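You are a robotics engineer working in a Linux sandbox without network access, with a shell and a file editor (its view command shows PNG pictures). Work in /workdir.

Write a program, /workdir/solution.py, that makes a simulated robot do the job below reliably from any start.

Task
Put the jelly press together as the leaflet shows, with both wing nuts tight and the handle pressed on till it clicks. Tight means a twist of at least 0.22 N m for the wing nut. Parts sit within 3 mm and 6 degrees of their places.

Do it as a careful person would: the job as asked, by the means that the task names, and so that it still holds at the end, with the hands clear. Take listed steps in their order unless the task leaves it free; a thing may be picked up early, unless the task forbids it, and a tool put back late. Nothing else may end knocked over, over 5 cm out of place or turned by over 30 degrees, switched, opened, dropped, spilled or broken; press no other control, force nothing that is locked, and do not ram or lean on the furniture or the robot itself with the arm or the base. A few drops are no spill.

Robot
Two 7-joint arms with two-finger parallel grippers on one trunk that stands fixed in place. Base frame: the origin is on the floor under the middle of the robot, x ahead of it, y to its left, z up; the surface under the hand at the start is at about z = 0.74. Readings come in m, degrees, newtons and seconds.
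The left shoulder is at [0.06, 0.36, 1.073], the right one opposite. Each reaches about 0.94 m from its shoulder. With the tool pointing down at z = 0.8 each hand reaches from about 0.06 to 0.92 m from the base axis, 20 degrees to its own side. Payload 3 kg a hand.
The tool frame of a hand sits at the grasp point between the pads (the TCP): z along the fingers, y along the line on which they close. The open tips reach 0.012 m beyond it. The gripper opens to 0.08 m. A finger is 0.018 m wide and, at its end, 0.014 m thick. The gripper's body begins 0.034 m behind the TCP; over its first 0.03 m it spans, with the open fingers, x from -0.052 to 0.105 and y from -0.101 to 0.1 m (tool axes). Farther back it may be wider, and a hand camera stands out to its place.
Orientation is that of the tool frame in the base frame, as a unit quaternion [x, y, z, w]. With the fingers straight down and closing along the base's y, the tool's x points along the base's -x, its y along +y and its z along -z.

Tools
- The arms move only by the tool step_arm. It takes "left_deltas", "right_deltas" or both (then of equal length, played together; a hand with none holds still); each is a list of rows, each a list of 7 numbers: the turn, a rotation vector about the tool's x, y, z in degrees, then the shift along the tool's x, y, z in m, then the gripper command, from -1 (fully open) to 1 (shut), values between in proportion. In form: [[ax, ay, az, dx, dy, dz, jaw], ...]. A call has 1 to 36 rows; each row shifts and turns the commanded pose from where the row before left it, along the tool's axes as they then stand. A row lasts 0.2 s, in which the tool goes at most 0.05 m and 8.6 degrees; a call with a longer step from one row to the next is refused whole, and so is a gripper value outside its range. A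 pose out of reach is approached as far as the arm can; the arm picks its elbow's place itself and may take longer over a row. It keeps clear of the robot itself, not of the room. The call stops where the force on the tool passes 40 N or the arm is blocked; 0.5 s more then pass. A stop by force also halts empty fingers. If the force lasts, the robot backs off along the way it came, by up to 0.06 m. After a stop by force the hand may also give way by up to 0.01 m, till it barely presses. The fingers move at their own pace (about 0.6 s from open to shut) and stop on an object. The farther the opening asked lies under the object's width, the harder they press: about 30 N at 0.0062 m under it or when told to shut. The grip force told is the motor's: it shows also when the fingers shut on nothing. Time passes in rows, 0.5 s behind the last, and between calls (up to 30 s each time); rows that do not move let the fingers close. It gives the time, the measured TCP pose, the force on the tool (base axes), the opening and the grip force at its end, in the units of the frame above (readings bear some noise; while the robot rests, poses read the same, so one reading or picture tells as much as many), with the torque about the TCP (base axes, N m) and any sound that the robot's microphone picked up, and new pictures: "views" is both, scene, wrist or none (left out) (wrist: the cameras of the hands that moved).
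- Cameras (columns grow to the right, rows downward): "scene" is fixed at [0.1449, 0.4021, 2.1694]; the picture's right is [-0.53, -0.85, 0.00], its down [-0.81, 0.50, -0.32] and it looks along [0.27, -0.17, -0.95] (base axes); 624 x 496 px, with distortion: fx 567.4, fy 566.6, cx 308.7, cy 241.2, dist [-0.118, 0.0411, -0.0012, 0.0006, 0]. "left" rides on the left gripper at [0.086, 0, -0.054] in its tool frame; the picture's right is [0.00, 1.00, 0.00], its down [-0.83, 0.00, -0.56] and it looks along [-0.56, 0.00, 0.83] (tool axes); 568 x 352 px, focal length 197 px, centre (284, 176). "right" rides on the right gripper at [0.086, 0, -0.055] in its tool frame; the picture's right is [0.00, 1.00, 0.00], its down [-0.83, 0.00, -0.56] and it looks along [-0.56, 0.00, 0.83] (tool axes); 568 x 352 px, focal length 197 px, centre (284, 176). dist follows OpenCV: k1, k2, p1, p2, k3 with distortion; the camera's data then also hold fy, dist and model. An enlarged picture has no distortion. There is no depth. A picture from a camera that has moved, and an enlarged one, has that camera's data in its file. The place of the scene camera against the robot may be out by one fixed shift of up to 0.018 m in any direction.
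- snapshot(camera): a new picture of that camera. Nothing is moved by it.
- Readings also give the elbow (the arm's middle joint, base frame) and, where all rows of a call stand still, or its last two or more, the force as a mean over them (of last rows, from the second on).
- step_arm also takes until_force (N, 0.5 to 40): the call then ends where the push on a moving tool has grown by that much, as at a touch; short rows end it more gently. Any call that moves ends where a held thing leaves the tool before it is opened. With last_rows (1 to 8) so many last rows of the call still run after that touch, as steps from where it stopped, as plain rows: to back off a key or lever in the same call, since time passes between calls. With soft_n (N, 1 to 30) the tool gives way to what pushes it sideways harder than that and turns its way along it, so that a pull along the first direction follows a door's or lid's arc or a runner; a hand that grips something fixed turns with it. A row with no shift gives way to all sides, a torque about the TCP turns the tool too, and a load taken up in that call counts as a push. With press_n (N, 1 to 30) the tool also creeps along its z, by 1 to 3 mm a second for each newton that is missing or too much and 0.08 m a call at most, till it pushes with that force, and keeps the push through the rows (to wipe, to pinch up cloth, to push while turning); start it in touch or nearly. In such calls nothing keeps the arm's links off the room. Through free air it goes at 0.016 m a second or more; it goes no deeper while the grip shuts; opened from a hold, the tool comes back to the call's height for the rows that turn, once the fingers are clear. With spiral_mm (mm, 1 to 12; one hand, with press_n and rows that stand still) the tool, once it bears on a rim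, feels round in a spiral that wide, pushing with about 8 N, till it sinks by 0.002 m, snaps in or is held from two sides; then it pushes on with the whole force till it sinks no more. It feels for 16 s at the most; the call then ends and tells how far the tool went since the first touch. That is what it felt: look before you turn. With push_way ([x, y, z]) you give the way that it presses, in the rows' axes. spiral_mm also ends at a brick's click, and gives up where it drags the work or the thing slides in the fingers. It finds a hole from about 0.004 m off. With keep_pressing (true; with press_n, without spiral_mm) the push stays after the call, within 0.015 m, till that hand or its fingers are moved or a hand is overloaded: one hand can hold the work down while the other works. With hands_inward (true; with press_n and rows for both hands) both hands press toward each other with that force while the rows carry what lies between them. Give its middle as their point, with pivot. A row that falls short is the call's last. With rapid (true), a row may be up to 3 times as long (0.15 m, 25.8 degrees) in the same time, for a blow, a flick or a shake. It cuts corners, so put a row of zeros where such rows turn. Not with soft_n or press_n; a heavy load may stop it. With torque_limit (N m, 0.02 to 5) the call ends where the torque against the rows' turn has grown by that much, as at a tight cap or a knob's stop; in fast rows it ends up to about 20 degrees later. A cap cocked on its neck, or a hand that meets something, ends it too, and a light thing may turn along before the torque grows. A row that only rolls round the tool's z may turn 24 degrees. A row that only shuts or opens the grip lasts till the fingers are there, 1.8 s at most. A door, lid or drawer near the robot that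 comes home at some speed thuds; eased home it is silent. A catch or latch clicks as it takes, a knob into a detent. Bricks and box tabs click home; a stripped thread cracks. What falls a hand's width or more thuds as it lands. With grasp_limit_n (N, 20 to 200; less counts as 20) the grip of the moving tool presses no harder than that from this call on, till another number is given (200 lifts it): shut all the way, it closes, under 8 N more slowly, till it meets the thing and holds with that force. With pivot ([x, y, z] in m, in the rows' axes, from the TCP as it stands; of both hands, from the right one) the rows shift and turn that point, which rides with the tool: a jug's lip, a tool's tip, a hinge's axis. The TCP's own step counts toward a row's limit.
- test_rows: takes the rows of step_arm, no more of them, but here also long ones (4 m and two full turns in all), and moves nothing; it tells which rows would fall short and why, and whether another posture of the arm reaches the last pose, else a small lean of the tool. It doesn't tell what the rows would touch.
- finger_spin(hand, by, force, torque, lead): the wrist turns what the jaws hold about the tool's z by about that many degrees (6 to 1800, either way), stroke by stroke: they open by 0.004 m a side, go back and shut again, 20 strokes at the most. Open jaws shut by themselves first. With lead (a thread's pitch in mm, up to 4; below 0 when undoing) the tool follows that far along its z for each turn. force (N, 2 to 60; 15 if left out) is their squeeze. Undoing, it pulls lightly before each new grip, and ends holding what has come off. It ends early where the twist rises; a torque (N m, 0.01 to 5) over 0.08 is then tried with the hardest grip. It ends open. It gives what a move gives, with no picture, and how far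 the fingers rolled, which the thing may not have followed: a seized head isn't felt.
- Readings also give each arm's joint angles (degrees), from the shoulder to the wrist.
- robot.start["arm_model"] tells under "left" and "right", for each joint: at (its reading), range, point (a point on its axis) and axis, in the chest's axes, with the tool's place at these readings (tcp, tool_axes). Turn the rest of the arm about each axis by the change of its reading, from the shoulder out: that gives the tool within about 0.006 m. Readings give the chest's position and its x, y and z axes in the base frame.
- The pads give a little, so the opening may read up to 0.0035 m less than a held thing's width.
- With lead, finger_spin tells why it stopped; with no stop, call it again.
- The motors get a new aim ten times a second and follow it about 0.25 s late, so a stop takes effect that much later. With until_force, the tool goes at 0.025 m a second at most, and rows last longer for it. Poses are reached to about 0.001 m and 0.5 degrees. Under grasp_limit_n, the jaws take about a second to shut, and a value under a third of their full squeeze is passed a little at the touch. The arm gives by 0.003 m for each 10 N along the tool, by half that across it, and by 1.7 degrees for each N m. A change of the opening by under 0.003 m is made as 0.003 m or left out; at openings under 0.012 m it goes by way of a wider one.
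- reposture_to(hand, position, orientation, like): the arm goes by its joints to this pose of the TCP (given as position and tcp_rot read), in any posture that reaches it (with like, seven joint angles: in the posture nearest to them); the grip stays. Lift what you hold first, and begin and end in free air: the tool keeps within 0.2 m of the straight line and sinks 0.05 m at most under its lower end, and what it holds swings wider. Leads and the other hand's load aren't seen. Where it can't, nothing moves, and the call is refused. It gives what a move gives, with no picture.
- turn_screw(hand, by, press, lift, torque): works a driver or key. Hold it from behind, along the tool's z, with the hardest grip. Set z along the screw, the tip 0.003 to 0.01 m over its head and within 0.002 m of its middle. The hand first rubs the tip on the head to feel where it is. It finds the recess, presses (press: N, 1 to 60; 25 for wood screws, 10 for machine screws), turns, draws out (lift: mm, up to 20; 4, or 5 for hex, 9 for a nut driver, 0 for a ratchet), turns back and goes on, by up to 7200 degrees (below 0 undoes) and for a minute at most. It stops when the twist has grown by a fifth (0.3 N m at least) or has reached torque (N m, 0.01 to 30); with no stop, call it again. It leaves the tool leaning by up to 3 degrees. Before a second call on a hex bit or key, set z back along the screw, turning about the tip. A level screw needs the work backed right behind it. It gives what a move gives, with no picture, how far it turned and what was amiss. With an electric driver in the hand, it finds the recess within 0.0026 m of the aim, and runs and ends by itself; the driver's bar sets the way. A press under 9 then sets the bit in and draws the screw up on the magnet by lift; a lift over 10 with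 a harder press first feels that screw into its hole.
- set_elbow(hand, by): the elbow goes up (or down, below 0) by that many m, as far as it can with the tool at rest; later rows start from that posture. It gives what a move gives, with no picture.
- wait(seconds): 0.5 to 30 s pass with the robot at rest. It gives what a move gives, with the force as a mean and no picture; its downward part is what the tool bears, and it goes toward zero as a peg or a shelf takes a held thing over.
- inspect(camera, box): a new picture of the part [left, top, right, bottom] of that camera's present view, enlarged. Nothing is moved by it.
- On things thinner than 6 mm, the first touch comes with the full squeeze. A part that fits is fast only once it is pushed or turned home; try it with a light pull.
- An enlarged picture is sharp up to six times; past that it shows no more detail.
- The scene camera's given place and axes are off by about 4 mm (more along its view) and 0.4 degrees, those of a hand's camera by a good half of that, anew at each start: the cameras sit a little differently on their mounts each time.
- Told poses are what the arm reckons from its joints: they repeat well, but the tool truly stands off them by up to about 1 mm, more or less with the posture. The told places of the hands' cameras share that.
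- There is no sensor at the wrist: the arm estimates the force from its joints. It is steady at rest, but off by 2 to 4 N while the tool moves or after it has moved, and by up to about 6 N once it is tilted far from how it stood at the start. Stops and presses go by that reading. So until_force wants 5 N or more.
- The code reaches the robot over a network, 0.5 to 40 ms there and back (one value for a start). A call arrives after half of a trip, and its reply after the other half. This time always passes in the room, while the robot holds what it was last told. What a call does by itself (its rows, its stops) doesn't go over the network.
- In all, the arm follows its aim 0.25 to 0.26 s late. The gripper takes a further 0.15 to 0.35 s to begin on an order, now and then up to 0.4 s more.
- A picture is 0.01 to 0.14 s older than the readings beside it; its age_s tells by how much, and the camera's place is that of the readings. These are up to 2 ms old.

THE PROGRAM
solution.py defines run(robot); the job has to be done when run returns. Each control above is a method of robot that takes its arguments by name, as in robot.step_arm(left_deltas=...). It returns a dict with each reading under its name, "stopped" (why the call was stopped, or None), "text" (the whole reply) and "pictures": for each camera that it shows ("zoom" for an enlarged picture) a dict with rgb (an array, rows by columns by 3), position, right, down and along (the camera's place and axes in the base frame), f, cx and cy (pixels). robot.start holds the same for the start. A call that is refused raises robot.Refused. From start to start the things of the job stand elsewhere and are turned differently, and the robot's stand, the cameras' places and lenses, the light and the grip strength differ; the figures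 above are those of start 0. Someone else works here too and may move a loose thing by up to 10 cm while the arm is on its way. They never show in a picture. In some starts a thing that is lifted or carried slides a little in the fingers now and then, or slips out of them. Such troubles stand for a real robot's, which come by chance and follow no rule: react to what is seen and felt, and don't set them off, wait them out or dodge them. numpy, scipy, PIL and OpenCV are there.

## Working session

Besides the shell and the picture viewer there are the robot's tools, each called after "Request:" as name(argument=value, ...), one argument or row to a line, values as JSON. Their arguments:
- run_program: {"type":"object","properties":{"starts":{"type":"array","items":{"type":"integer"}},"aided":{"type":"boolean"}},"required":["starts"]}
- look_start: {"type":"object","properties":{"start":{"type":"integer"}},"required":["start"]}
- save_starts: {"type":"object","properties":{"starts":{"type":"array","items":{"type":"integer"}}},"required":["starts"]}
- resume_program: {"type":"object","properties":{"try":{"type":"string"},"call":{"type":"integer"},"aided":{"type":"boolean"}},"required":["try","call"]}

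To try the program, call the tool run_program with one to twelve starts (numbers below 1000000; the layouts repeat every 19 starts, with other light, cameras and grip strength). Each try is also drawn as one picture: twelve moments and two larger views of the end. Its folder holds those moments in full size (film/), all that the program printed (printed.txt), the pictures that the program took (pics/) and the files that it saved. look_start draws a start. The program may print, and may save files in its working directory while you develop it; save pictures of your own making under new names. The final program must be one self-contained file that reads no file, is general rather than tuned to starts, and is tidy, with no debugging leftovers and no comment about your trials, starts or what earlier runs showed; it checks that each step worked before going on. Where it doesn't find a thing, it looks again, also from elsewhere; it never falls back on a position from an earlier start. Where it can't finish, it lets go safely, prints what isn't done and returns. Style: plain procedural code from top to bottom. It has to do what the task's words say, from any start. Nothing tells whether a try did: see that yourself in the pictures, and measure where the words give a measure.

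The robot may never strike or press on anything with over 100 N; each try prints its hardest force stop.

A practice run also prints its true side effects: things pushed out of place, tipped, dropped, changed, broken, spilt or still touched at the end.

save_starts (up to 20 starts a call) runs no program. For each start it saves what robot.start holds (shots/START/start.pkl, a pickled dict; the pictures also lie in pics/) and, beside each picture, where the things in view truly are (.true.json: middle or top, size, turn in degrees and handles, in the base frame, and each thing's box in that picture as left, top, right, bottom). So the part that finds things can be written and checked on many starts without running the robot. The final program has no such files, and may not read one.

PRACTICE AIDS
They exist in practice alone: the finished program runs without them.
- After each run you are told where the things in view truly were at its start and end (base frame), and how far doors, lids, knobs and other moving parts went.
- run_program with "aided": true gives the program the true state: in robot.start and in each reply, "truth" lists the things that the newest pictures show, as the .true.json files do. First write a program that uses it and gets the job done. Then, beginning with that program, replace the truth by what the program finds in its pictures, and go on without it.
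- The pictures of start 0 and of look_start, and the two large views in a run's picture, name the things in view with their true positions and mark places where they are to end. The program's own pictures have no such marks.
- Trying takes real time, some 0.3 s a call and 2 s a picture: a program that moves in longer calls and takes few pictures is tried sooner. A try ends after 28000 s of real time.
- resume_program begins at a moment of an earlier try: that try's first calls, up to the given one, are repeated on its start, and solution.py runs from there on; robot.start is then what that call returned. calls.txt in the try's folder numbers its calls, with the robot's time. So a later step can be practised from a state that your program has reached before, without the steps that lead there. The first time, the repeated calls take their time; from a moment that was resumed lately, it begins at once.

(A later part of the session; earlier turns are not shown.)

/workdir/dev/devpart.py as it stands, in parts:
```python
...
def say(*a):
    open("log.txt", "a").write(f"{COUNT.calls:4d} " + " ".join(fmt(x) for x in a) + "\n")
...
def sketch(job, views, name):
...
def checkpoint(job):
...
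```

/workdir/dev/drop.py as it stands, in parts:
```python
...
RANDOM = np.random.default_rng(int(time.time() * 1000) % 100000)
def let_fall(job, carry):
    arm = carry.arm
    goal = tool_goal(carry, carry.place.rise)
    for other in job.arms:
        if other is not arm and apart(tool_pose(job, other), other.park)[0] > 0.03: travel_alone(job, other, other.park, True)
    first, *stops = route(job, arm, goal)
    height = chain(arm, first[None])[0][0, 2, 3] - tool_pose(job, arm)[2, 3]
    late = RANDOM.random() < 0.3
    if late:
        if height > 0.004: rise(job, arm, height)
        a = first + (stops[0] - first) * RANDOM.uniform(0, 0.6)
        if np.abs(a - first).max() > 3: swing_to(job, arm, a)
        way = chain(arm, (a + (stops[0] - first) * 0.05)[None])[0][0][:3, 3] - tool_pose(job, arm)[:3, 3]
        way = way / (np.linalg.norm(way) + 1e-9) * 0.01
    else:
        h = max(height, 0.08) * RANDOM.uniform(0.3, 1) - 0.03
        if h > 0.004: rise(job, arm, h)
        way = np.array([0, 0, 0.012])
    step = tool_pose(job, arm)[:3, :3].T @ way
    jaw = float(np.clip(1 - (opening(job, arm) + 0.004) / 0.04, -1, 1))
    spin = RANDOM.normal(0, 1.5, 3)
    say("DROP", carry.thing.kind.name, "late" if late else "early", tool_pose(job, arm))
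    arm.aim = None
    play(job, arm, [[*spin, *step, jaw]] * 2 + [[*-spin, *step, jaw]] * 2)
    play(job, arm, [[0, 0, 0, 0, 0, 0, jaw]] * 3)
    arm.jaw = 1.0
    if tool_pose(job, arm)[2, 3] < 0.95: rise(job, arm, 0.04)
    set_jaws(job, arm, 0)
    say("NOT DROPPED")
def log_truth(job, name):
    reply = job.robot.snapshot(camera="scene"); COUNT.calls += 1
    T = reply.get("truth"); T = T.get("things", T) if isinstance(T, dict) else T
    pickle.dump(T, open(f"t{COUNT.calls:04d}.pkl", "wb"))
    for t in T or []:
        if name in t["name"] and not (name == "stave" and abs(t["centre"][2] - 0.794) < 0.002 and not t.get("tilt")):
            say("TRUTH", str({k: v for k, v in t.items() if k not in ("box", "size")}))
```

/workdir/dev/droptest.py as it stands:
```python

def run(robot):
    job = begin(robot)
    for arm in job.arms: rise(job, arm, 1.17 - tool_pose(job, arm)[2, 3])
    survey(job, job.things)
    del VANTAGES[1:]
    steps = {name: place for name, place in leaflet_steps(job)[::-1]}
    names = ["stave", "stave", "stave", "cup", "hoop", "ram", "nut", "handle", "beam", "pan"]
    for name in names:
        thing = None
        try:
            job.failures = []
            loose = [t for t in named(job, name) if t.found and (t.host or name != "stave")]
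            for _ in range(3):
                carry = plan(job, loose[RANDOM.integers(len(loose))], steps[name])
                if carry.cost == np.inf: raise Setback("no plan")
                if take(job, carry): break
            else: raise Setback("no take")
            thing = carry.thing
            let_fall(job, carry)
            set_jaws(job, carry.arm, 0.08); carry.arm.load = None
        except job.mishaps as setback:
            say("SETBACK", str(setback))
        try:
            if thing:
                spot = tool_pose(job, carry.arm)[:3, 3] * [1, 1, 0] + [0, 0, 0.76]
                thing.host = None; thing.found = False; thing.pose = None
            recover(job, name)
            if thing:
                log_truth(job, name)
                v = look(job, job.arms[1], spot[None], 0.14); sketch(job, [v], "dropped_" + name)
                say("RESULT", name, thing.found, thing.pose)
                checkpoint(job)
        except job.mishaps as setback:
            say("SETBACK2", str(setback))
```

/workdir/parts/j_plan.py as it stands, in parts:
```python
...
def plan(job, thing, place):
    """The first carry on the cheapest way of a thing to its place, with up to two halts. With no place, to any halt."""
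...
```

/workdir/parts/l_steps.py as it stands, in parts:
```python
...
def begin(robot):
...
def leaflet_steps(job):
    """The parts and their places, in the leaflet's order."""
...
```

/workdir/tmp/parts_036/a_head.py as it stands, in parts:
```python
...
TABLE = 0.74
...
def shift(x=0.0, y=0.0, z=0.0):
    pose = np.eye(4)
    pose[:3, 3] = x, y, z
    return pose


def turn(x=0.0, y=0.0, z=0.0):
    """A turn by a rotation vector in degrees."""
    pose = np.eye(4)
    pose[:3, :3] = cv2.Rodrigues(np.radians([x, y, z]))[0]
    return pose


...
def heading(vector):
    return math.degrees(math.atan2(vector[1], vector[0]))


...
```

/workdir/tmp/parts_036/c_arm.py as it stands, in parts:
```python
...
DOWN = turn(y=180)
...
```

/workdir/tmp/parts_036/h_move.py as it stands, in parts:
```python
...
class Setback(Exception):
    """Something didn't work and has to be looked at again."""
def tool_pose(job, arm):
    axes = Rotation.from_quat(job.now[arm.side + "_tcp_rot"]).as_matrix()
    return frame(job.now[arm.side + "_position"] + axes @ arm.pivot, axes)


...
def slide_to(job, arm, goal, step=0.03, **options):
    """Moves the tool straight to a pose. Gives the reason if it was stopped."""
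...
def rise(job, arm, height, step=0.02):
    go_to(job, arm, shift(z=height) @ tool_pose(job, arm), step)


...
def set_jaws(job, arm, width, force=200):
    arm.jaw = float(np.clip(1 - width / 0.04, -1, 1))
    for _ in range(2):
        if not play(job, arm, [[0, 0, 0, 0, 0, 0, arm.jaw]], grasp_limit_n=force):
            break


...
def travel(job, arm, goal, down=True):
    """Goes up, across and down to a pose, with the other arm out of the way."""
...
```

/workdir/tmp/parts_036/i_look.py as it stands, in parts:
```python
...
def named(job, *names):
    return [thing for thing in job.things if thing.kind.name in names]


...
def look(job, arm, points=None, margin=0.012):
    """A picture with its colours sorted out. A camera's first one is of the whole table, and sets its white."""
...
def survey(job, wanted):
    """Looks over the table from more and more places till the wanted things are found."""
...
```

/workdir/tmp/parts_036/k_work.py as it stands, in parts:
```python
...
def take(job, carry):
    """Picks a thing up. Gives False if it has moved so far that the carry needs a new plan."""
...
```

```bash
cd /workdir; grep -hE "DROP|TRUTH|RESULT|SETBACK|STOP|HEARD" runs/037_start1/log.txt | cut -c1-260; echo; grep -hE "DROP|RESULT|SETBACK|STOP|HEARD" runs/037_start2/log.txt | cut -c1-200; cat dev/lib.py dev/show2.py
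```

```text
  31 DROP stave early [0.4840 -0.2297 0.8798 h178 t150]
  34 SETBACK the stave slipped out of the fingers
  52 RESULT stave False None
  62 DROP stave late [0.5306 -0.2703 1.0041 h-167 t152]
  63   HEARD heard: thud
  65 SETBACK the stave slipped out of the fingers
  83 TRUTH {'name': 'oak stave', 'centre': [0.639, -0.359, 0.747], 'yaw': -68.0, 'tilt': 90, 'foot_top_z': [0.74, 0.754]}
  84 RESULT stave True [0.6672 -0.3772 0.7466 h137 t90]
  94 DROP stave late [0.5679 -0.1594 1.0498 h-171 t152]
  95   HEARD heard: thud
  97 SETBACK the stave slipped out of the fingers
 113 TRUTH {'name': 'oak stave', 'centre': [0.639, -0.359, 0.747], 'yaw': -68.0, 'tilt': 90, 'foot_top_z': [0.74, 0.754]}
 113 TRUTH {'name': 'oak stave', 'centre': [0.541, -0.086, 0.754], 'yaw': 50.0, 'tilt': 90, 'foot_top_z': [0.74, 0.769]}
 114 RESULT stave False None
 124 DROP cup early [0.4816 0.0510 0.8040 h-137 t180]
 127 SETBACK the cup slipped out of the fingers
 145 TRUTH {'name': 'juice cup', 'centre': [0.475, 0.048, 0.763], 'yaw': 48.0, 'tilt': 0, 'foot_top_z': [0.74, 0.786]}
 146 RESULT cup True [0.4757 0.0487 0.7396 h1 t0]
 156 DROP hoop early [0.6814 -0.2618 0.8487 h5 t180]
 157   HEARD heard: thud
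 159 SETBACK the hoop slipped out of the fingers
 177 TRUTH {'name': 'basket hoop', 'centre': [0.676, -0.21, 0.748], 'yaw': -81.0, 'tilt': 0, 'foot_top_z': [0.74, 0.756]}
 178 RESULT hoop True [0.6772 -0.2101 0.7401 h10 t0]
 190 DROP ram early [0.5464 0.2763 0.8893 h168 t179]
 193 SETBACK the ram slipped out of the fingers
 208 TRUTH {'name': 'press ram', 'centre': [0.542, 0.221, 0.788], 'yaw': -164.0, 'tilt': 0, 'foot_top_z': [0.74, 0.836]}
 209 RESULT ram True [0.5444 0.2219 0.7401 h0 t0]
 222 DROP nut early [0.7328 0.4653 0.8145 h60 t156]
 226 SETBACK the nut slipped out of the fingers
 242 TRUTH {'name': 'wing nut', 'centre': [0.73, 0.439, 0.751], 'yaw': 142.0, 'tilt': 0, 'foot_top_z': [0.74, 0.762]}
 242 TRUTH {'name': 'wing nut', 'centre': [0.752, -0.329, 0.749], 'yaw': -134.0, 'tilt': 90, 'foot_top_z': [0.74, 0.758]}
 243 RESULT nut True [0.7320 0.4397 0.7400 h141 t1]
 254 DROP handle early [0.8160 -0.1618 0.8935 h-109 t150]
 255   HEARD heard: thud
 257 SETBACK the handle slipped out of the fingers
 274 RESULT handle True [0.8762 -0.2233 0.7400 h134 t0]
 284 DROP beam early [0.7476 -0.4762 0.8702 h101 t180]
 287 SETBACK the beam slipped out of the fingers
 303 TRUTH {'name': 'cross beam', 'centre': [0.748, -0.476, 0.781], 'yaw': -169.0, 'tilt': 0, 'foot_top_z': [0.74, 0.823]}
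 304 RESULT beam True [0.7457 -0.4726 0.7615 h-170 t0]
 318   STOP stopped in row 6 (left hand): the held thing left the tool; the commanded pose is now the measured one
 318 SETBACK the pan slipped out of the fingers
 333 TRUTH {'name': 'juice pan', 'centre': [0.724, 0.283, 0.752], 'yaw': 153.0, 'tilt': 0, 'foot_top_z': [0.74, 0.764]}
 334 RESULT pan True [0.7211 0.2712 0.7401 h153 t0]

  28 DROP stave early [0.3813 -0.0958 0.8601 h-169 t150]
  31 SETBACK the stave slipped out of the fingers
  49 RESULT stave False None
  59 DROP stave late [0.4543 -0.1179 0.9550 h-144 t158]
  60   HEARD heard: thud
  62 SETBACK the stave slipped out of the fingers
  80 RESULT stave True [0.4940 -0.1250 0.7546 h30 t90]
  90 DROP stave late [0.4620 -0.0047 0.9518 h-150 t156]
  91   HEARD heard: thud
  93 SETBACK the stave slipped out of the fingers
 111 RESULT stave True [0.3600 -0.0220 0.7468 h-14 t90]
 122 DROP cup early [0.4227 0.2472 0.8504 h-179 t180]
 123   HEARD heard: thud
 125 SETBACK the cup slipped out of the fingers
 142 RESULT cup True [0.4185 0.2482 0.7399 h-0 t0]
 155 DROP hoop early [0.6167 -0.0805 0.7950 h127 t179]
 158 SETBACK the hoop slipped out of the fingers
 175 RESULT hoop True [0.5756 -0.1151 0.7401 h-6 t0]
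 186 DROP ram early [0.3845 0.4480 0.8584 h-166 t165]
 189 SETBACK the ram slipped out of the fingers
 204 RESULT ram True [0.3925 0.4218 0.7403 h2 t0]
 217 DROP nut early [0.3401 -0.3166 0.8363 h30 t165]
 221 SETBACK the nut slipped out of the fingers
 238 RESULT nut True [0.3464 -0.3369 0.7400 h75 t1]
 251 DROP handle early [0.7523 -0.0167 0.8399 h45 t165]
 254 SETBACK the handle slipped out of the fingers
 271 RESULT handle True [0.7160 -0.0144 0.7399 h68 t0]
 283 DROP beam early [0.7312 -0.2204 0.8733 h6 t165]
 286 SETBACK the beam slipped out of the fingers
 303 RESULT beam True [0.7264 -0.2210 0.7589 h97 t2]
 317 DROP pan early [0.5280 0.3996 0.9158 h-103 t180]
 320 SETBACK the pan slipped out of the fingers
 335 RESULT pan True [0.5479 0.4828 0.7404 h-15 t0]
import pickle,glob,os,json,time,sys
for f in sorted(glob.glob('/workdir/parts/[a-z]_*.py')): exec(compile(open(f).read(),f,'exec'))
from PIL import Image
def state_tool(st,hand): return frame(st[hand+'_position'],Rotation.from_quat(st[hand+'_tcp_rot']).as_matrix())
def load(path,hand=None,mount=np.eye(4)):
    p=pickle.load(open(path,'rb')); hand=hand or ('left' if 'left' in os.path.basename(path) else 'right')
    st=p['state']; v=make_view(p,mount,state_tool(st,hand),st[hand+'_width']); v.name=path.split('/')[-2][4:]+'/'+os.path.basename(path)[:-4]; v.truth=p.get('truth'); v.side=hand; v.tool=state_tool(st,hand)
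    return v
def draw(v,items,scale=1,cover=np.zeros((0,3,3)),text=''):
    im=cv2.resize(v.rgb,None,fx=scale,fy=scale,interpolation=cv2.INTER_CUBIC)
    for shape,pose in items:
        p=project(v,edge_points(v,shape,pose,cover,3/scale)[0])[0]
        p=np.round((p+.5)*scale-.5).astype(int); im[p[:,1],p[:,0]]=(255,0,255)
    cv2.putText(im,getattr(v,'name','')+' '+text,(3,12),0,0.4,(255,0,255)); return im
def sheet(ims,cols=3,out='/workdir/tmp/s.png'):
    h=max(i.shape[0] for i in ims);w=max(i.shape[1] for i in ims); rows=(len(ims)+cols-1)//cols; S=np.zeros((rows*h,cols*w,3),np.uint8)
    for k,im in enumerate(ims): S[k//cols*h:k//cols*h+im.shape[0],k%cols*w:k%cols*w+im.shape[1]]=im
    Image.fromarray(S).save(out)
def truths(start):
    T={}
    for c in ['scene','left','right']:
        for t in json.load(open(f'/workdir/shots/{start%19}/pics/000_{c}.true.json'))['things']: T[(t['name'],tuple(t['centre']))]=t
    return list(T.values())
def loadp(path):
    """a picture saved by the dev run, with the things as the program then believed them"""
    p=pickle.load(open(path,'rb')); st=p['state']; h=p['side']
    T=state_tool(st,h)@shift(*p.get('pivot',(0,0,0)))
    v=make_view(p,p['mount'],T,st[h+'_width']); v.name=path.split('/')[-2]+'/'+os.path.basename(path)[:-4]; v.tool=T; v.white=p['white']
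    job=SimpleNamespace(things=make_things(),arms=[])
    for t,(n,pose,found,host,seat,held) in zip(job.things,p['things']):
        t.pose,t.found,t.seat,t.held=pose,found,seat,held; t.host=named(job,host)[0] if host else None
    if v.white is not None: v.odds=colour_odds(v,v.white)
    return v,job
PAL={"table":(200,200,200),"green":(0,160,0),"grey":(90,90,140),"paper":(255,255,255),"blue":(0,0,255),"wood":(255,170,60),"black":(60,60,60),"brown":(140,60,0),"brass":(255,255,0),"red":(255,0,0)}
def oddsim(v): return sum(v.odds[k][...,None]*np.array(c) for k,c in PAL.items()).astype(np.uint8)
def loadc(path):
    S=pickle.load(open(path,'rb')); job=begin(SimpleNamespace(Refused=KeyError,start=S['start'])); job.outline=S['outline']; job.now.update(S['now'])
    for t,d in zip(job.things,S['things']): t.__dict__.update(d); t.host=None if d['host'] is None else job.things[d['host']]
    for a,d in zip(job.arms,S['arms']):
        a.__dict__.update(d)
        if a.load is not None: a.load=job.things[a.load]; a.grasp=a.grasp if hasattr(a.grasp,'pose') else a.load.kind.grasps[a.grasp or 0]
    return job
def fmt(a):
    return f"[{a[0,3]:.4f} {a[1,3]:.4f} {a[2,3]:.4f} h{heading(a[:,0]):.0f} t{tilt(a):.0f}]"
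def topview(job,text='',tools=()):
    cov=triangles([t for t in job.things if t.pose is not None]); col=np.concatenate([t.shape.colours for t in job.things if t.pose is not None])
    im=np.full((480,760,3),200,np.uint8); px=lambda p:np.stack([380-p[...,1]*500,560-p[...,0]*500],-1)
    cv2.polylines(im,[px(job.outline).astype(np.int32)],True,(0,0,0))
    for k in np.argsort(cov[...,2].max(1)): cv2.fillConvexPoly(im,np.round(px(cov[k])*16).astype(np.int32),PAL.get(col[k],(120,120,120)),cv2.LINE_8,4)
    for T in tools:
        for p in px(apply(T,BODY)).astype(int): cv2.circle(im,tuple(p.tolist()),0,(255,0,255))
    for s in(1,-1): cv2.circle(im,tuple(px(np.array([0.06,0.36*s])).astype(int).tolist()),int(0.79*500),(90,90,90))
    cv2.putText(im,text,(3,14),0,0.5,(0,0,0)); return im
def why(job,t,P=None):
    maps=height_maps(job,t); k=t.kind; P=t.pose if P is None else P
    print(k.name,fmt(P))
    for g in k.grasps:
      for tw in k.twins[:8]:
        T=(P@tw@g.pose)[None]
        if T[0,2,2]>0.1 or abs(T[0,2,1])>.45: continue
        f=headroom(maps[2],carried(T,finger_points(g.opening)))[0]; b=headroom(maps[4],carried(T,BODY))[0]
        H=T.copy(); H[0,2,3]=max(1.02,T[0,2,3]+k.fit[2]+.025) if T[0,2,3]>.81 else .92
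        ik=[]
        for arm in job.arms: q,ok=solve(arm,T); ik.append(f"{arm.side[0]}{int(ok[0])}{int(solve(arm,H,q)[1][0])}{int(arm_room(maps,arm,q)[0]>0)}")
        if f>-0.005: print(f'   w{g.width*1e3:.0f} lean {180-tilt(T[0]):.0f} cam{heading(T[0,:,0]):.0f} z{T[0,2,0]:.1f} f{f*1e3:.0f} b{b*1e3:.0f}',*ik)
def at_call(r,c):
    return loadc([x for x in sorted(glob.glob(f'/workdir/runs/{r}/c0*.pkl')) if int(x[-8:-4])<=c][-1])
def layout(s):
    job=begin(SimpleNamespace(Refused=KeyError,start=pickle.load(open(f'/workdir/shots/{s}/start.pkl','rb'))))
    job.outline,P=pickle.load(open(f'/workdir/tmp/lay{s}.pkl','rb'))
    for t,(p,f) in zip(job.things,P): t.pose,t.found=p,f
    return job
def build_up(job,n):
    for name,place in leaflet_steps(job)[:n]:
        t=[t for t in named(job,name) if t.host is not place.host][0]; t.host,t.seat=place.host,place.seat; t.pose=pose_of(place)
import sys,glob,pickle,cv2,numpy as np
from PIL import Image
# show2.py cols scale run:item ...
cols=int(sys.argv[1]); sc=float(sys.argv[2]); ims=[]
for a in sys.argv[3:]:
    if ':' in a: run,a=a.split(':'); r=glob.glob('/workdir/runs/'+run)[0]
    if a[0]=='p' or (a.isdigit() and not glob.glob(f'{r}/s{int(a):04d}_*')):
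        im=cv2.resize(pickle.load(open(f'{r}/p{int(a.lstrip("p")):04d}.pkl','rb'))['rgb'],None,fx=1.5,fy=1.5,interpolation=cv2.INTER_CUBIC); cv2.putText(im,'p'+a.lstrip('p'),(3,14),0,0.5,(255,255,0)); new=[im]
    elif a.isdigit(): new=[np.array(Image.open(glob.glob(f'{r}/s{int(a):04d}_*')[0]))]
    else: new=[np.array(Image.open(f).convert('RGB')) for f in sorted(glob.glob(f'{r}/{a}'))]
    for im in new: cv2.putText(im,r.split('/')[-1],(3,30),0,0.5,(255,255,0))
    ims+=new
ims=[cv2.resize(i,None,fx=sc,fy=sc,interpolation=cv2.INTER_AREA) for i in ims]
h=max(i.shape[0] for i in ims);w=max(i.shape[1] for i in ims); rows=(len(ims)+cols-1)//cols; S=np.zeros((rows*h,cols*w,3),np.uint8)
for k,im in enumerate(ims): S[k//cols*h:k//cols*h+im.shape[0],k%cols*w:k%cols*w+im.shape[1]]=im
Image.fromarray(S).save('/workdir/tmp/s.png')
```

```bash
cd /workdir; python dev/show2.py 3 0.7 "037_start1:s*dropped_stave*" "037_start2:s*dropped_stave*"; grep -E "search|zoomed" runs/037_start1/log.txt | sed -n 12,30p | cut -c1-150
```

```text
  20   zoomed 1.71 0.92 [0.4817 0.0520 0.7396 h-3 t0]
  20 search handle 1.64 0.97 [0.8167 -0.1649 0.7400 h96 t0]
  20 search nut 1.30 0.97 [0.7318 0.4618 0.7400 h129 t1]
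  21   zoomed 1.76 0.98 [0.7265 0.4533 0.7490 h148 t91]
  21 search nut 1.20 0.87 [0.7497 -0.3277 0.7543 h32 t124]
  22   zoomed 1.73 0.98 [0.7574 -0.3350 0.7489 h-134 t90]
  49 search stave 0.56 0.45 [0.4732 -0.1609 0.7545 h129 t90]
  50   zoomed 0.56 0.45 [0.4732 -0.1609 0.7545 h129 t90]
  80 search stave 1.54 0.85 [0.6700 -0.3783 0.7468 h169 t90]
  81   zoomed 1.58 0.84 [0.6672 -0.3772 0.7466 h137 t90]
  81 search stave 0.74 0.58 [0.4040 0.6514 0.7545 h5 t90]
  82   zoomed 0.74 0.58 [0.4040 0.6514 0.7545 h5 t90]
 111 search stave 1.68 0.94 [0.5705 -0.1083 0.7545 h-129 t90]
 111 search stave 0.98 0.71 [0.4701 -0.2877 0.7545 h-4 t90]
 112   zoomed 0.98 0.71 [0.4701 -0.2877 0.7545 h-4 t90]
 142 search cup 1.42 0.95 [0.4775 0.0484 0.7401 h1 t0]
 143   zoomed 1.73 0.93 [0.4757 0.0487 0.7396 h1 t0]
 143 search stave 1.06 0.66 [0.4710 -0.2259 0.7544 h177 t90]
 144   zoomed 1.06 0.66 [0.4710 -0.2259 0.7544 h177 t90]
```

View /workdir/tmp/s.png

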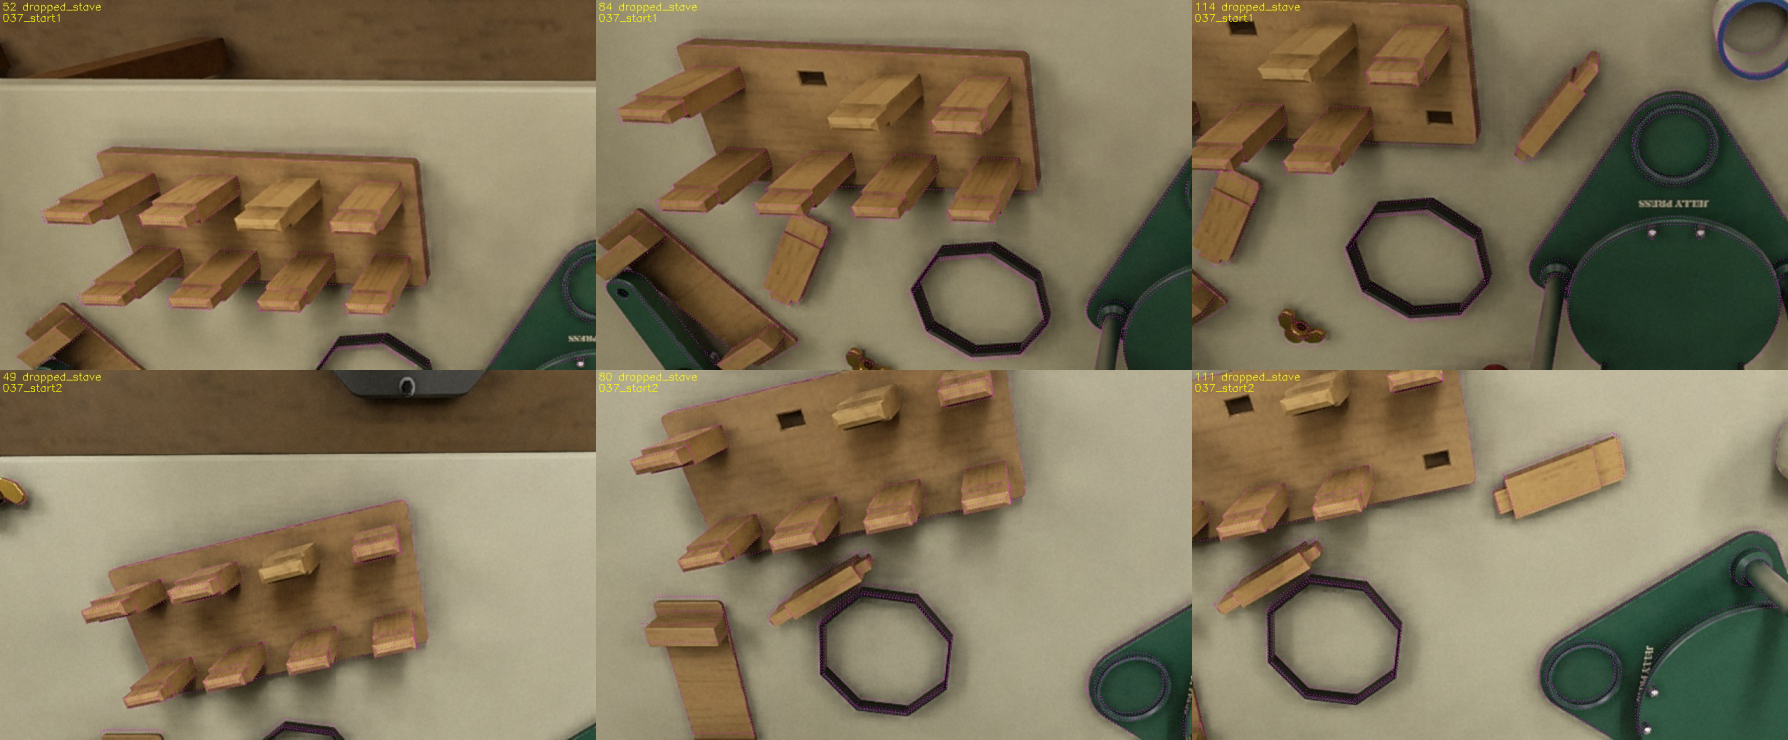

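```bash
cd /workdir; cat dev/slips.py; cd dev; python slips.py 2>&1 | cut -c1-220 | tail -40; cd ..; grep -l "slipped" runs/03[0-6]*/log.txt runs/02*/log.txt | wc -l; ls -d runs/02* runs/03[0-6]* | wc -l
```

```text
import re,glob
n=0;runs=0
for r in sorted(glob.glob('../runs/0[23]*_start*')):
    try: L=open(r+'/log.txt').read().splitlines(); T={int(l[:4]):l for l in open(r+'/trace.txt').read().splitlines()}
    except Exception: continue
    runs+=1; g=None; grips=0
    for l in L:
        if 'gripped' in l: g=l; grips+=1
        if 'left the tool' in l and g:
            c=int(l[:4]); c0=int(g[:4]); t=lambda c:int(re.search(r' t(\d+)',T[c])[1]); z=lambda c:re.search(r'\[(\S+ \S+ \S+)',T[c])[1]
            if c in T and c0 in T: print(r[8:],g.split()[2],'grip#',grips,'w',g.split()[3],'dt',t(c)-t(c0),'from',z(c0),'at',z(c),'END:',open(r+'/printed.txt').read().strip().splitlines()[-1][:30] if open(r+'/printed.txt').read().strip() else '')
print(runs)
029_start18 nut grip# 17 w 41.60 dt 151 from 0.5351 0.2124 0.7613 at 0.5329 -0.0301 0.9767 END: The press is put together.
029_start3 nut grip# 15 w 41.60 dt 142 from 0.4905 0.1661 0.7614 at 0.6544 0.0959 0.9765 END: Not done: nut, handle
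029_start4 nut grip# 16 w 41.60 dt 140 from 0.5571 -0.1489 0.7608 at 0.5972 0.1777 0.9764 END: The press is put together.
029_start4 nut grip# 20 w 41.60 dt 138 from 0.6573 -0.1538 0.7618 at 0.6052 -0.0137 0.9761 END: The press is put together.
029_start6 nut grip# 19 w 41.60 dt 137 from 0.5007 0.3303 0.7614 at 0.6152 0.1813 0.9756 END: The press is put together.
029_start6 nut grip# 22 w 41.60 dt 147 from 0.5842 -0.3598 0.7615 at 0.6010 -0.0102 0.9770 END: The press is put together.
029_start8 nut grip# 17 w 41.60 dt 1 from 0.5535 -0.0246 0.9820 at 0.5535 -0.0261 1.0033 END: Not done: nut, nut, handle
029_start8 nut grip# 18 w 41.60 dt 2 from 0.5515 -0.0244 0.9827 at 0.5508 -0.0243 1.0031 END: Not done: nut, nut, handle
029_start8 nut grip# 19 w 41.60 dt 1 from 0.5533 -0.0248 0.9824 at 0.5544 -0.0240 1.0037 END: Not done: nut, nut, handle
029_start8 nut grip# 20 w 41.60 dt 2 from 0.5517 -0.0252 0.9820 at 0.5520 -0.0259 1.0022 END: Not done: nut, nut, handle
029_start8 nut grip# 21 w 41.60 dt 2 from 0.5502 -0.0252 0.9825 at 0.5497 -0.0253 1.0021 END: Not done: nut, nut, handle
029_start8 nut grip# 22 w 41.60 dt 1 from 0.5511 -0.0266 0.9822 at 0.5521 -0.0266 1.0034 END: Not done: nut, nut, handle
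029_start8 nut grip# 23 w 41.60 dt 2 from 0.5496 -0.0258 0.9833 at 0.5510 -0.0239 1.0043 END: Not done: nut, nut, handle
029_start8 nut grip# 24 w 41.60 dt 1 from 0.5483 -0.0261 0.9822 at 0.5481 -0.0271 1.0024 END: Not done: nut, nut, handle
029_start8 nut grip# 25 w 41.60 dt 2 from 0.5472 -0.0267 0.9813 at 0.5470 -0.0283 1.0016 END: Not done: nut, nut, handle
029_start8 nut grip# 26 w 41.60 dt 2 from 0.5467 -0.0264 0.9833 at 0.5488 -0.0254 1.0043 END: Not done: nut, nut, handle
034_start0 hoop grip# 11 w 3.00 dt 3 from 0.6748 -0.0922 0.7595 at 0.6752 -0.0913 0.8963 END: The press is put together.
034_start0 hoop grip# 12 w 3.00 dt 1 from 0.6942 -0.0177 0.7627 at 0.6944 -0.0173 0.7839 END: The press is put together.
034_start0 nut grip# 18 w 41.60 dt 3 from 0.5442 0.3279 0.7562 at 0.5446 0.3273 0.9077 END: The press is put together.
034_start1 nut grip# 15 w 41.60 dt 235 from 0.5418 0.3290 0.7575 at 0.6896 0.0928 0.9775 END: The press is put together.
034_start16 cup grip# 1 w 54.00 dt 2 from 0.5144 0.3508 0.7799 at 0.5147 0.3506 0.8567 END: The press is put together.
034_start16 stave grip# 9 w 8.00 dt 3 from 0.4588 -0.1940 0.8376 at 0.4586 -0.1939 0.9479 END: The press is put together.
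034_start16 nut grip# 18 w 41.60 dt 3 from 0.7057 -0.0994 0.7561 at 0.7051 -0.0997 0.8333 END: The press is put together.
034_start2 nut grip# 15 w 41.60 dt 229 from 0.5843 -0.0605 0.7567 at 0.5090 0.2183 0.9758 END: The press is put together.
035_start101 nut grip# 15 w 41.60 dt 1 from 0.7227 0.4157 0.7586 at 0.7221 0.4168 0.7669 END: The press is put together.
035_start101 nut grip# 19 w 41.60 dt 241 from 0.5045 0.3330 0.7572 at 0.6157 0.1801 0.9767 END: The press is put together.
035_start113 hoop grip# 11 w 3.00 dt 6 from 0.7110 -0.2898 0.7599 at 0.6749 -0.1787 1.0045 END: The press is put together.
035_start95 nut grip# 16 w 41.60 dt 3 from 0.5373 0.3294 0.7577 at 0.5366 0.3293 0.8955 END: The press is put together.
035_start98 nut grip# 19 w 41.60 dt 224 from 0.4864 0.1653 0.7567 at 0.6454 -0.0965 0.9767 END: The press is put together.
035_start99 stave grip# 10 w 8.00 dt 1 from 0.4551 -0.3244 0.8373 at 0.4546 -0.3244 0.8574 END: The press is put together.
036_start116 nut grip# 16 w 41.60 dt 215 from 0.5861 -0.0584 0.7576 at 0.5078 0.2191 0.9764 END: The press is put together.
036_start119 nut grip# 17 w 41.60 dt 239 from 0.6768 -0.0769 0.7575 at 0.5874 0.2407 0.9764 END: The press is put together.
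036_start123 stave grip# 6 w 8.00 dt 5 from 0.4616 -0.1967 0.8378 at 0.4620 -0.1959 1.0710 END: Not done: stave, hoop, ram, be
036_start124 nut grip# 18 w 41.60 dt 229 from 0.3914 0.1982 0.7573 at 0.5941 -0.0364 0.9770 END: The press is put together.
036_start124 nut grip# 18 w 41.60 dt 235 from 0.3914 0.1982 0.7573 at 0.5940 -0.0363 0.9770 END: The press is put together.
036_start128 nut grip# 20 w 41.60 dt 2 from 0.5015 0.3440 0.7566 at 0.5017 0.3447 0.7762 END: The press is put together.
036_start129 stave grip# 9 w 8.00 dt 3 from 0.4648 -0.4009 0.8384 at 0.4645 -0.4019 0.9132 END: The press is put together.
036_start132 stave grip# 4 w 29.00 dt 4 from 0.5108 -0.2480 0.8398 at 0.5195 -0.2414 0.9538 END: Not done: stave, hoop, ram, be
037_start1 pan grip# 10 w 26.40 dt 3 from 0.7477 0.3315 0.7575 at 0.7483 0.3315 0.8929 END: 
62
13
64
```

```bash
cd /workdir; cat dev/sub.py; cat parts/c_arm.py | head -30; python - <<'E'
import re
s=open('/workdir/dev/drop.py').read()
s=s.replace("way = np.array([0, 0, 0.012])","way = np.array([*RANDOM.normal(0, 0.002, 2), 0.012])")
s=s.replace("h = max(height, 0.08) * RANDOM.uniform(0.3, 1) - 0.03","h = max(height, 0.12) * RANDOM.uniform(0.4, 1.2) - 0.03")
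s=s.replace('''    for t in T or []:
        if name in t["name"] and not''','''    for t in T or []:
        if name in t["name"] and not''')
open('/workdir/dev/drop.py','w').write(s)
open('/workdir/dev/droptest.py','w').write('''
def run(robot):
    job = begin(robot)
    for arm in job.arms: rise(job, arm, 1.17 - tool_pose(job, arm)[2, 3])
    survey(job, job.things)
    steps = {name: place for name, place in leaflet_steps(job)[::-1]}
    names = ["handle", "nut", "nut", "cup", "ram", "hoop", "beam"] + ["stave"] * 5
    for name in names:
        thing = None
        try:
            job.failures = []
            loose = [t for t in named(job, name) if t.found and (t.host or name != "stave")]
            pick = loose[RANDOM.integers(len(loose))]
            for _ in range(3):
                carry = plan(job, pick, steps[name])
                if carry.cost == np.inf: raise Setback("no plan")
                if take(job, carry): break
            else: raise Setback("no take")
            thing = carry.thing
            let_fall(job, carry)
            set_jaws(job, carry.arm, 0.08); carry.arm.load = None
        except job.mishaps + (IndexError,) as setback:
            say("SETBACK", str(setback))
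        try:
            arm = carry.arm
            spot = tool_pose(job, arm)[:3, 3] * [1, 1, 0] + [0, 0, TABLE]
            if tool_pose(job, arm)[2, 3] < 1.05: slide_to(job, arm, shift(z=0.04) @ tool_pose(job, arm), 0.01)
            if thing:
                thing.host = None; thing.found = False; thing.pose = None
                set_jaws(job, arm, 0.08)
                out = spot - arm.shoulder; out[2] = 0
                over = spot + out / np.linalg.norm(out) * (np.clip(np.linalg.norm(out), 0.3, 0.7) - np.linalg.norm(out))
                numbers = []
                for yaw in (-80, 0, 80):
                    travel(job, arm, shift(*over[:2], 1.07) @ turn(z=heading(out) + yaw) @ DOWN)
                    v = look(job, arm, spot[None], 0.14); numbers.append(v.number)
                    if yaw == 0: sketch(job, [v], "dropped_" + name)
                log_truth(job, name)
                say("HUNT", name, " ".join(map(str, numbers)), "%.4f %.4f" % tuple(spot[:2]))
                checkpoint(job)
        except job.mishaps as setback:
            say("SETBACK2", str(setback))
''')
E
python build.py dev/drop.py dev/droptest.py
```

```text
def sub(f,a,b,n=1):
    s=open('/workdir/parts/'+f).read(); assert s.count(a)>=1,(f,a); open('/workdir/parts/'+f,'w').write(s.replace(a,b) if n==0 else s.replace(a,b,n))
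def func(f,name,new):
    """replaces a top-level function"""
    import re
    s=open('/workdir/parts/'+f).read(); i=s.index('\ndef '+name+'(')+1; m=re.search(r'\n\n\n(?=\S)',s[i:]); j=i+m.start()+1 if m else len(s)
    open('/workdir/parts/'+f,'w').write(s[:i]+new.strip('\n')+'\n'+s[j:] if new else s[:i]+s[j+2:])


# ---------------------------------------------------------------- the arms

DOWN = turn(y=180)


def make_arm(start, side):
    """The kinematic chain of one arm, in the base frame."""
    model = start["arm_model"][side]
    chest = shift(*start["chest position"])
    chest[:3, :3] = np.array(start["chest axes"]).T
    axes = np.array(model["axis"]) / np.linalg.norm(model["axis"], axis=1, keepdims=True)
    screws = np.zeros((7, 4, 4))
    screws[:, :3, :3] = np.cross(np.eye(3), axes[:, None])
    screws[:, :3, 3] = np.cross(model["point"], axes)
    limits = np.array(model["range"]) + [8, -8]
    limits[6] += [-5, 5]
    limits[0, 1] = 63  # the elbow short of the trunk
    limits[3, 0] = 40  # short of the stretched elbow
    limits[5, 0] = 8  # short of the stretched wrist
    sign = 1 if side == "left" else -1
    return SimpleNamespace(side=side, sign=sign, chest=chest, axes=axes, screws=screws, limits=limits,
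                           points=np.array(model["point"]), zero=np.array(model["at"]),
                           tool=frame(model["tcp"], np.array(model["tool_axes"]).T), shoulder=apply(chest, model["point"][0]),
                           park=shift(0.33, 0.62 * sign, 1.15) @ turn(z=45 * sign) @ DOWN,
                           lens=None, mount=np.eye(4), calibrated=False, white=None, pivot=np.zeros(3),
                           aim=None, jaw=-1.0, load=None, grasp=None, grip=None, origin=None)


1904 lines
```

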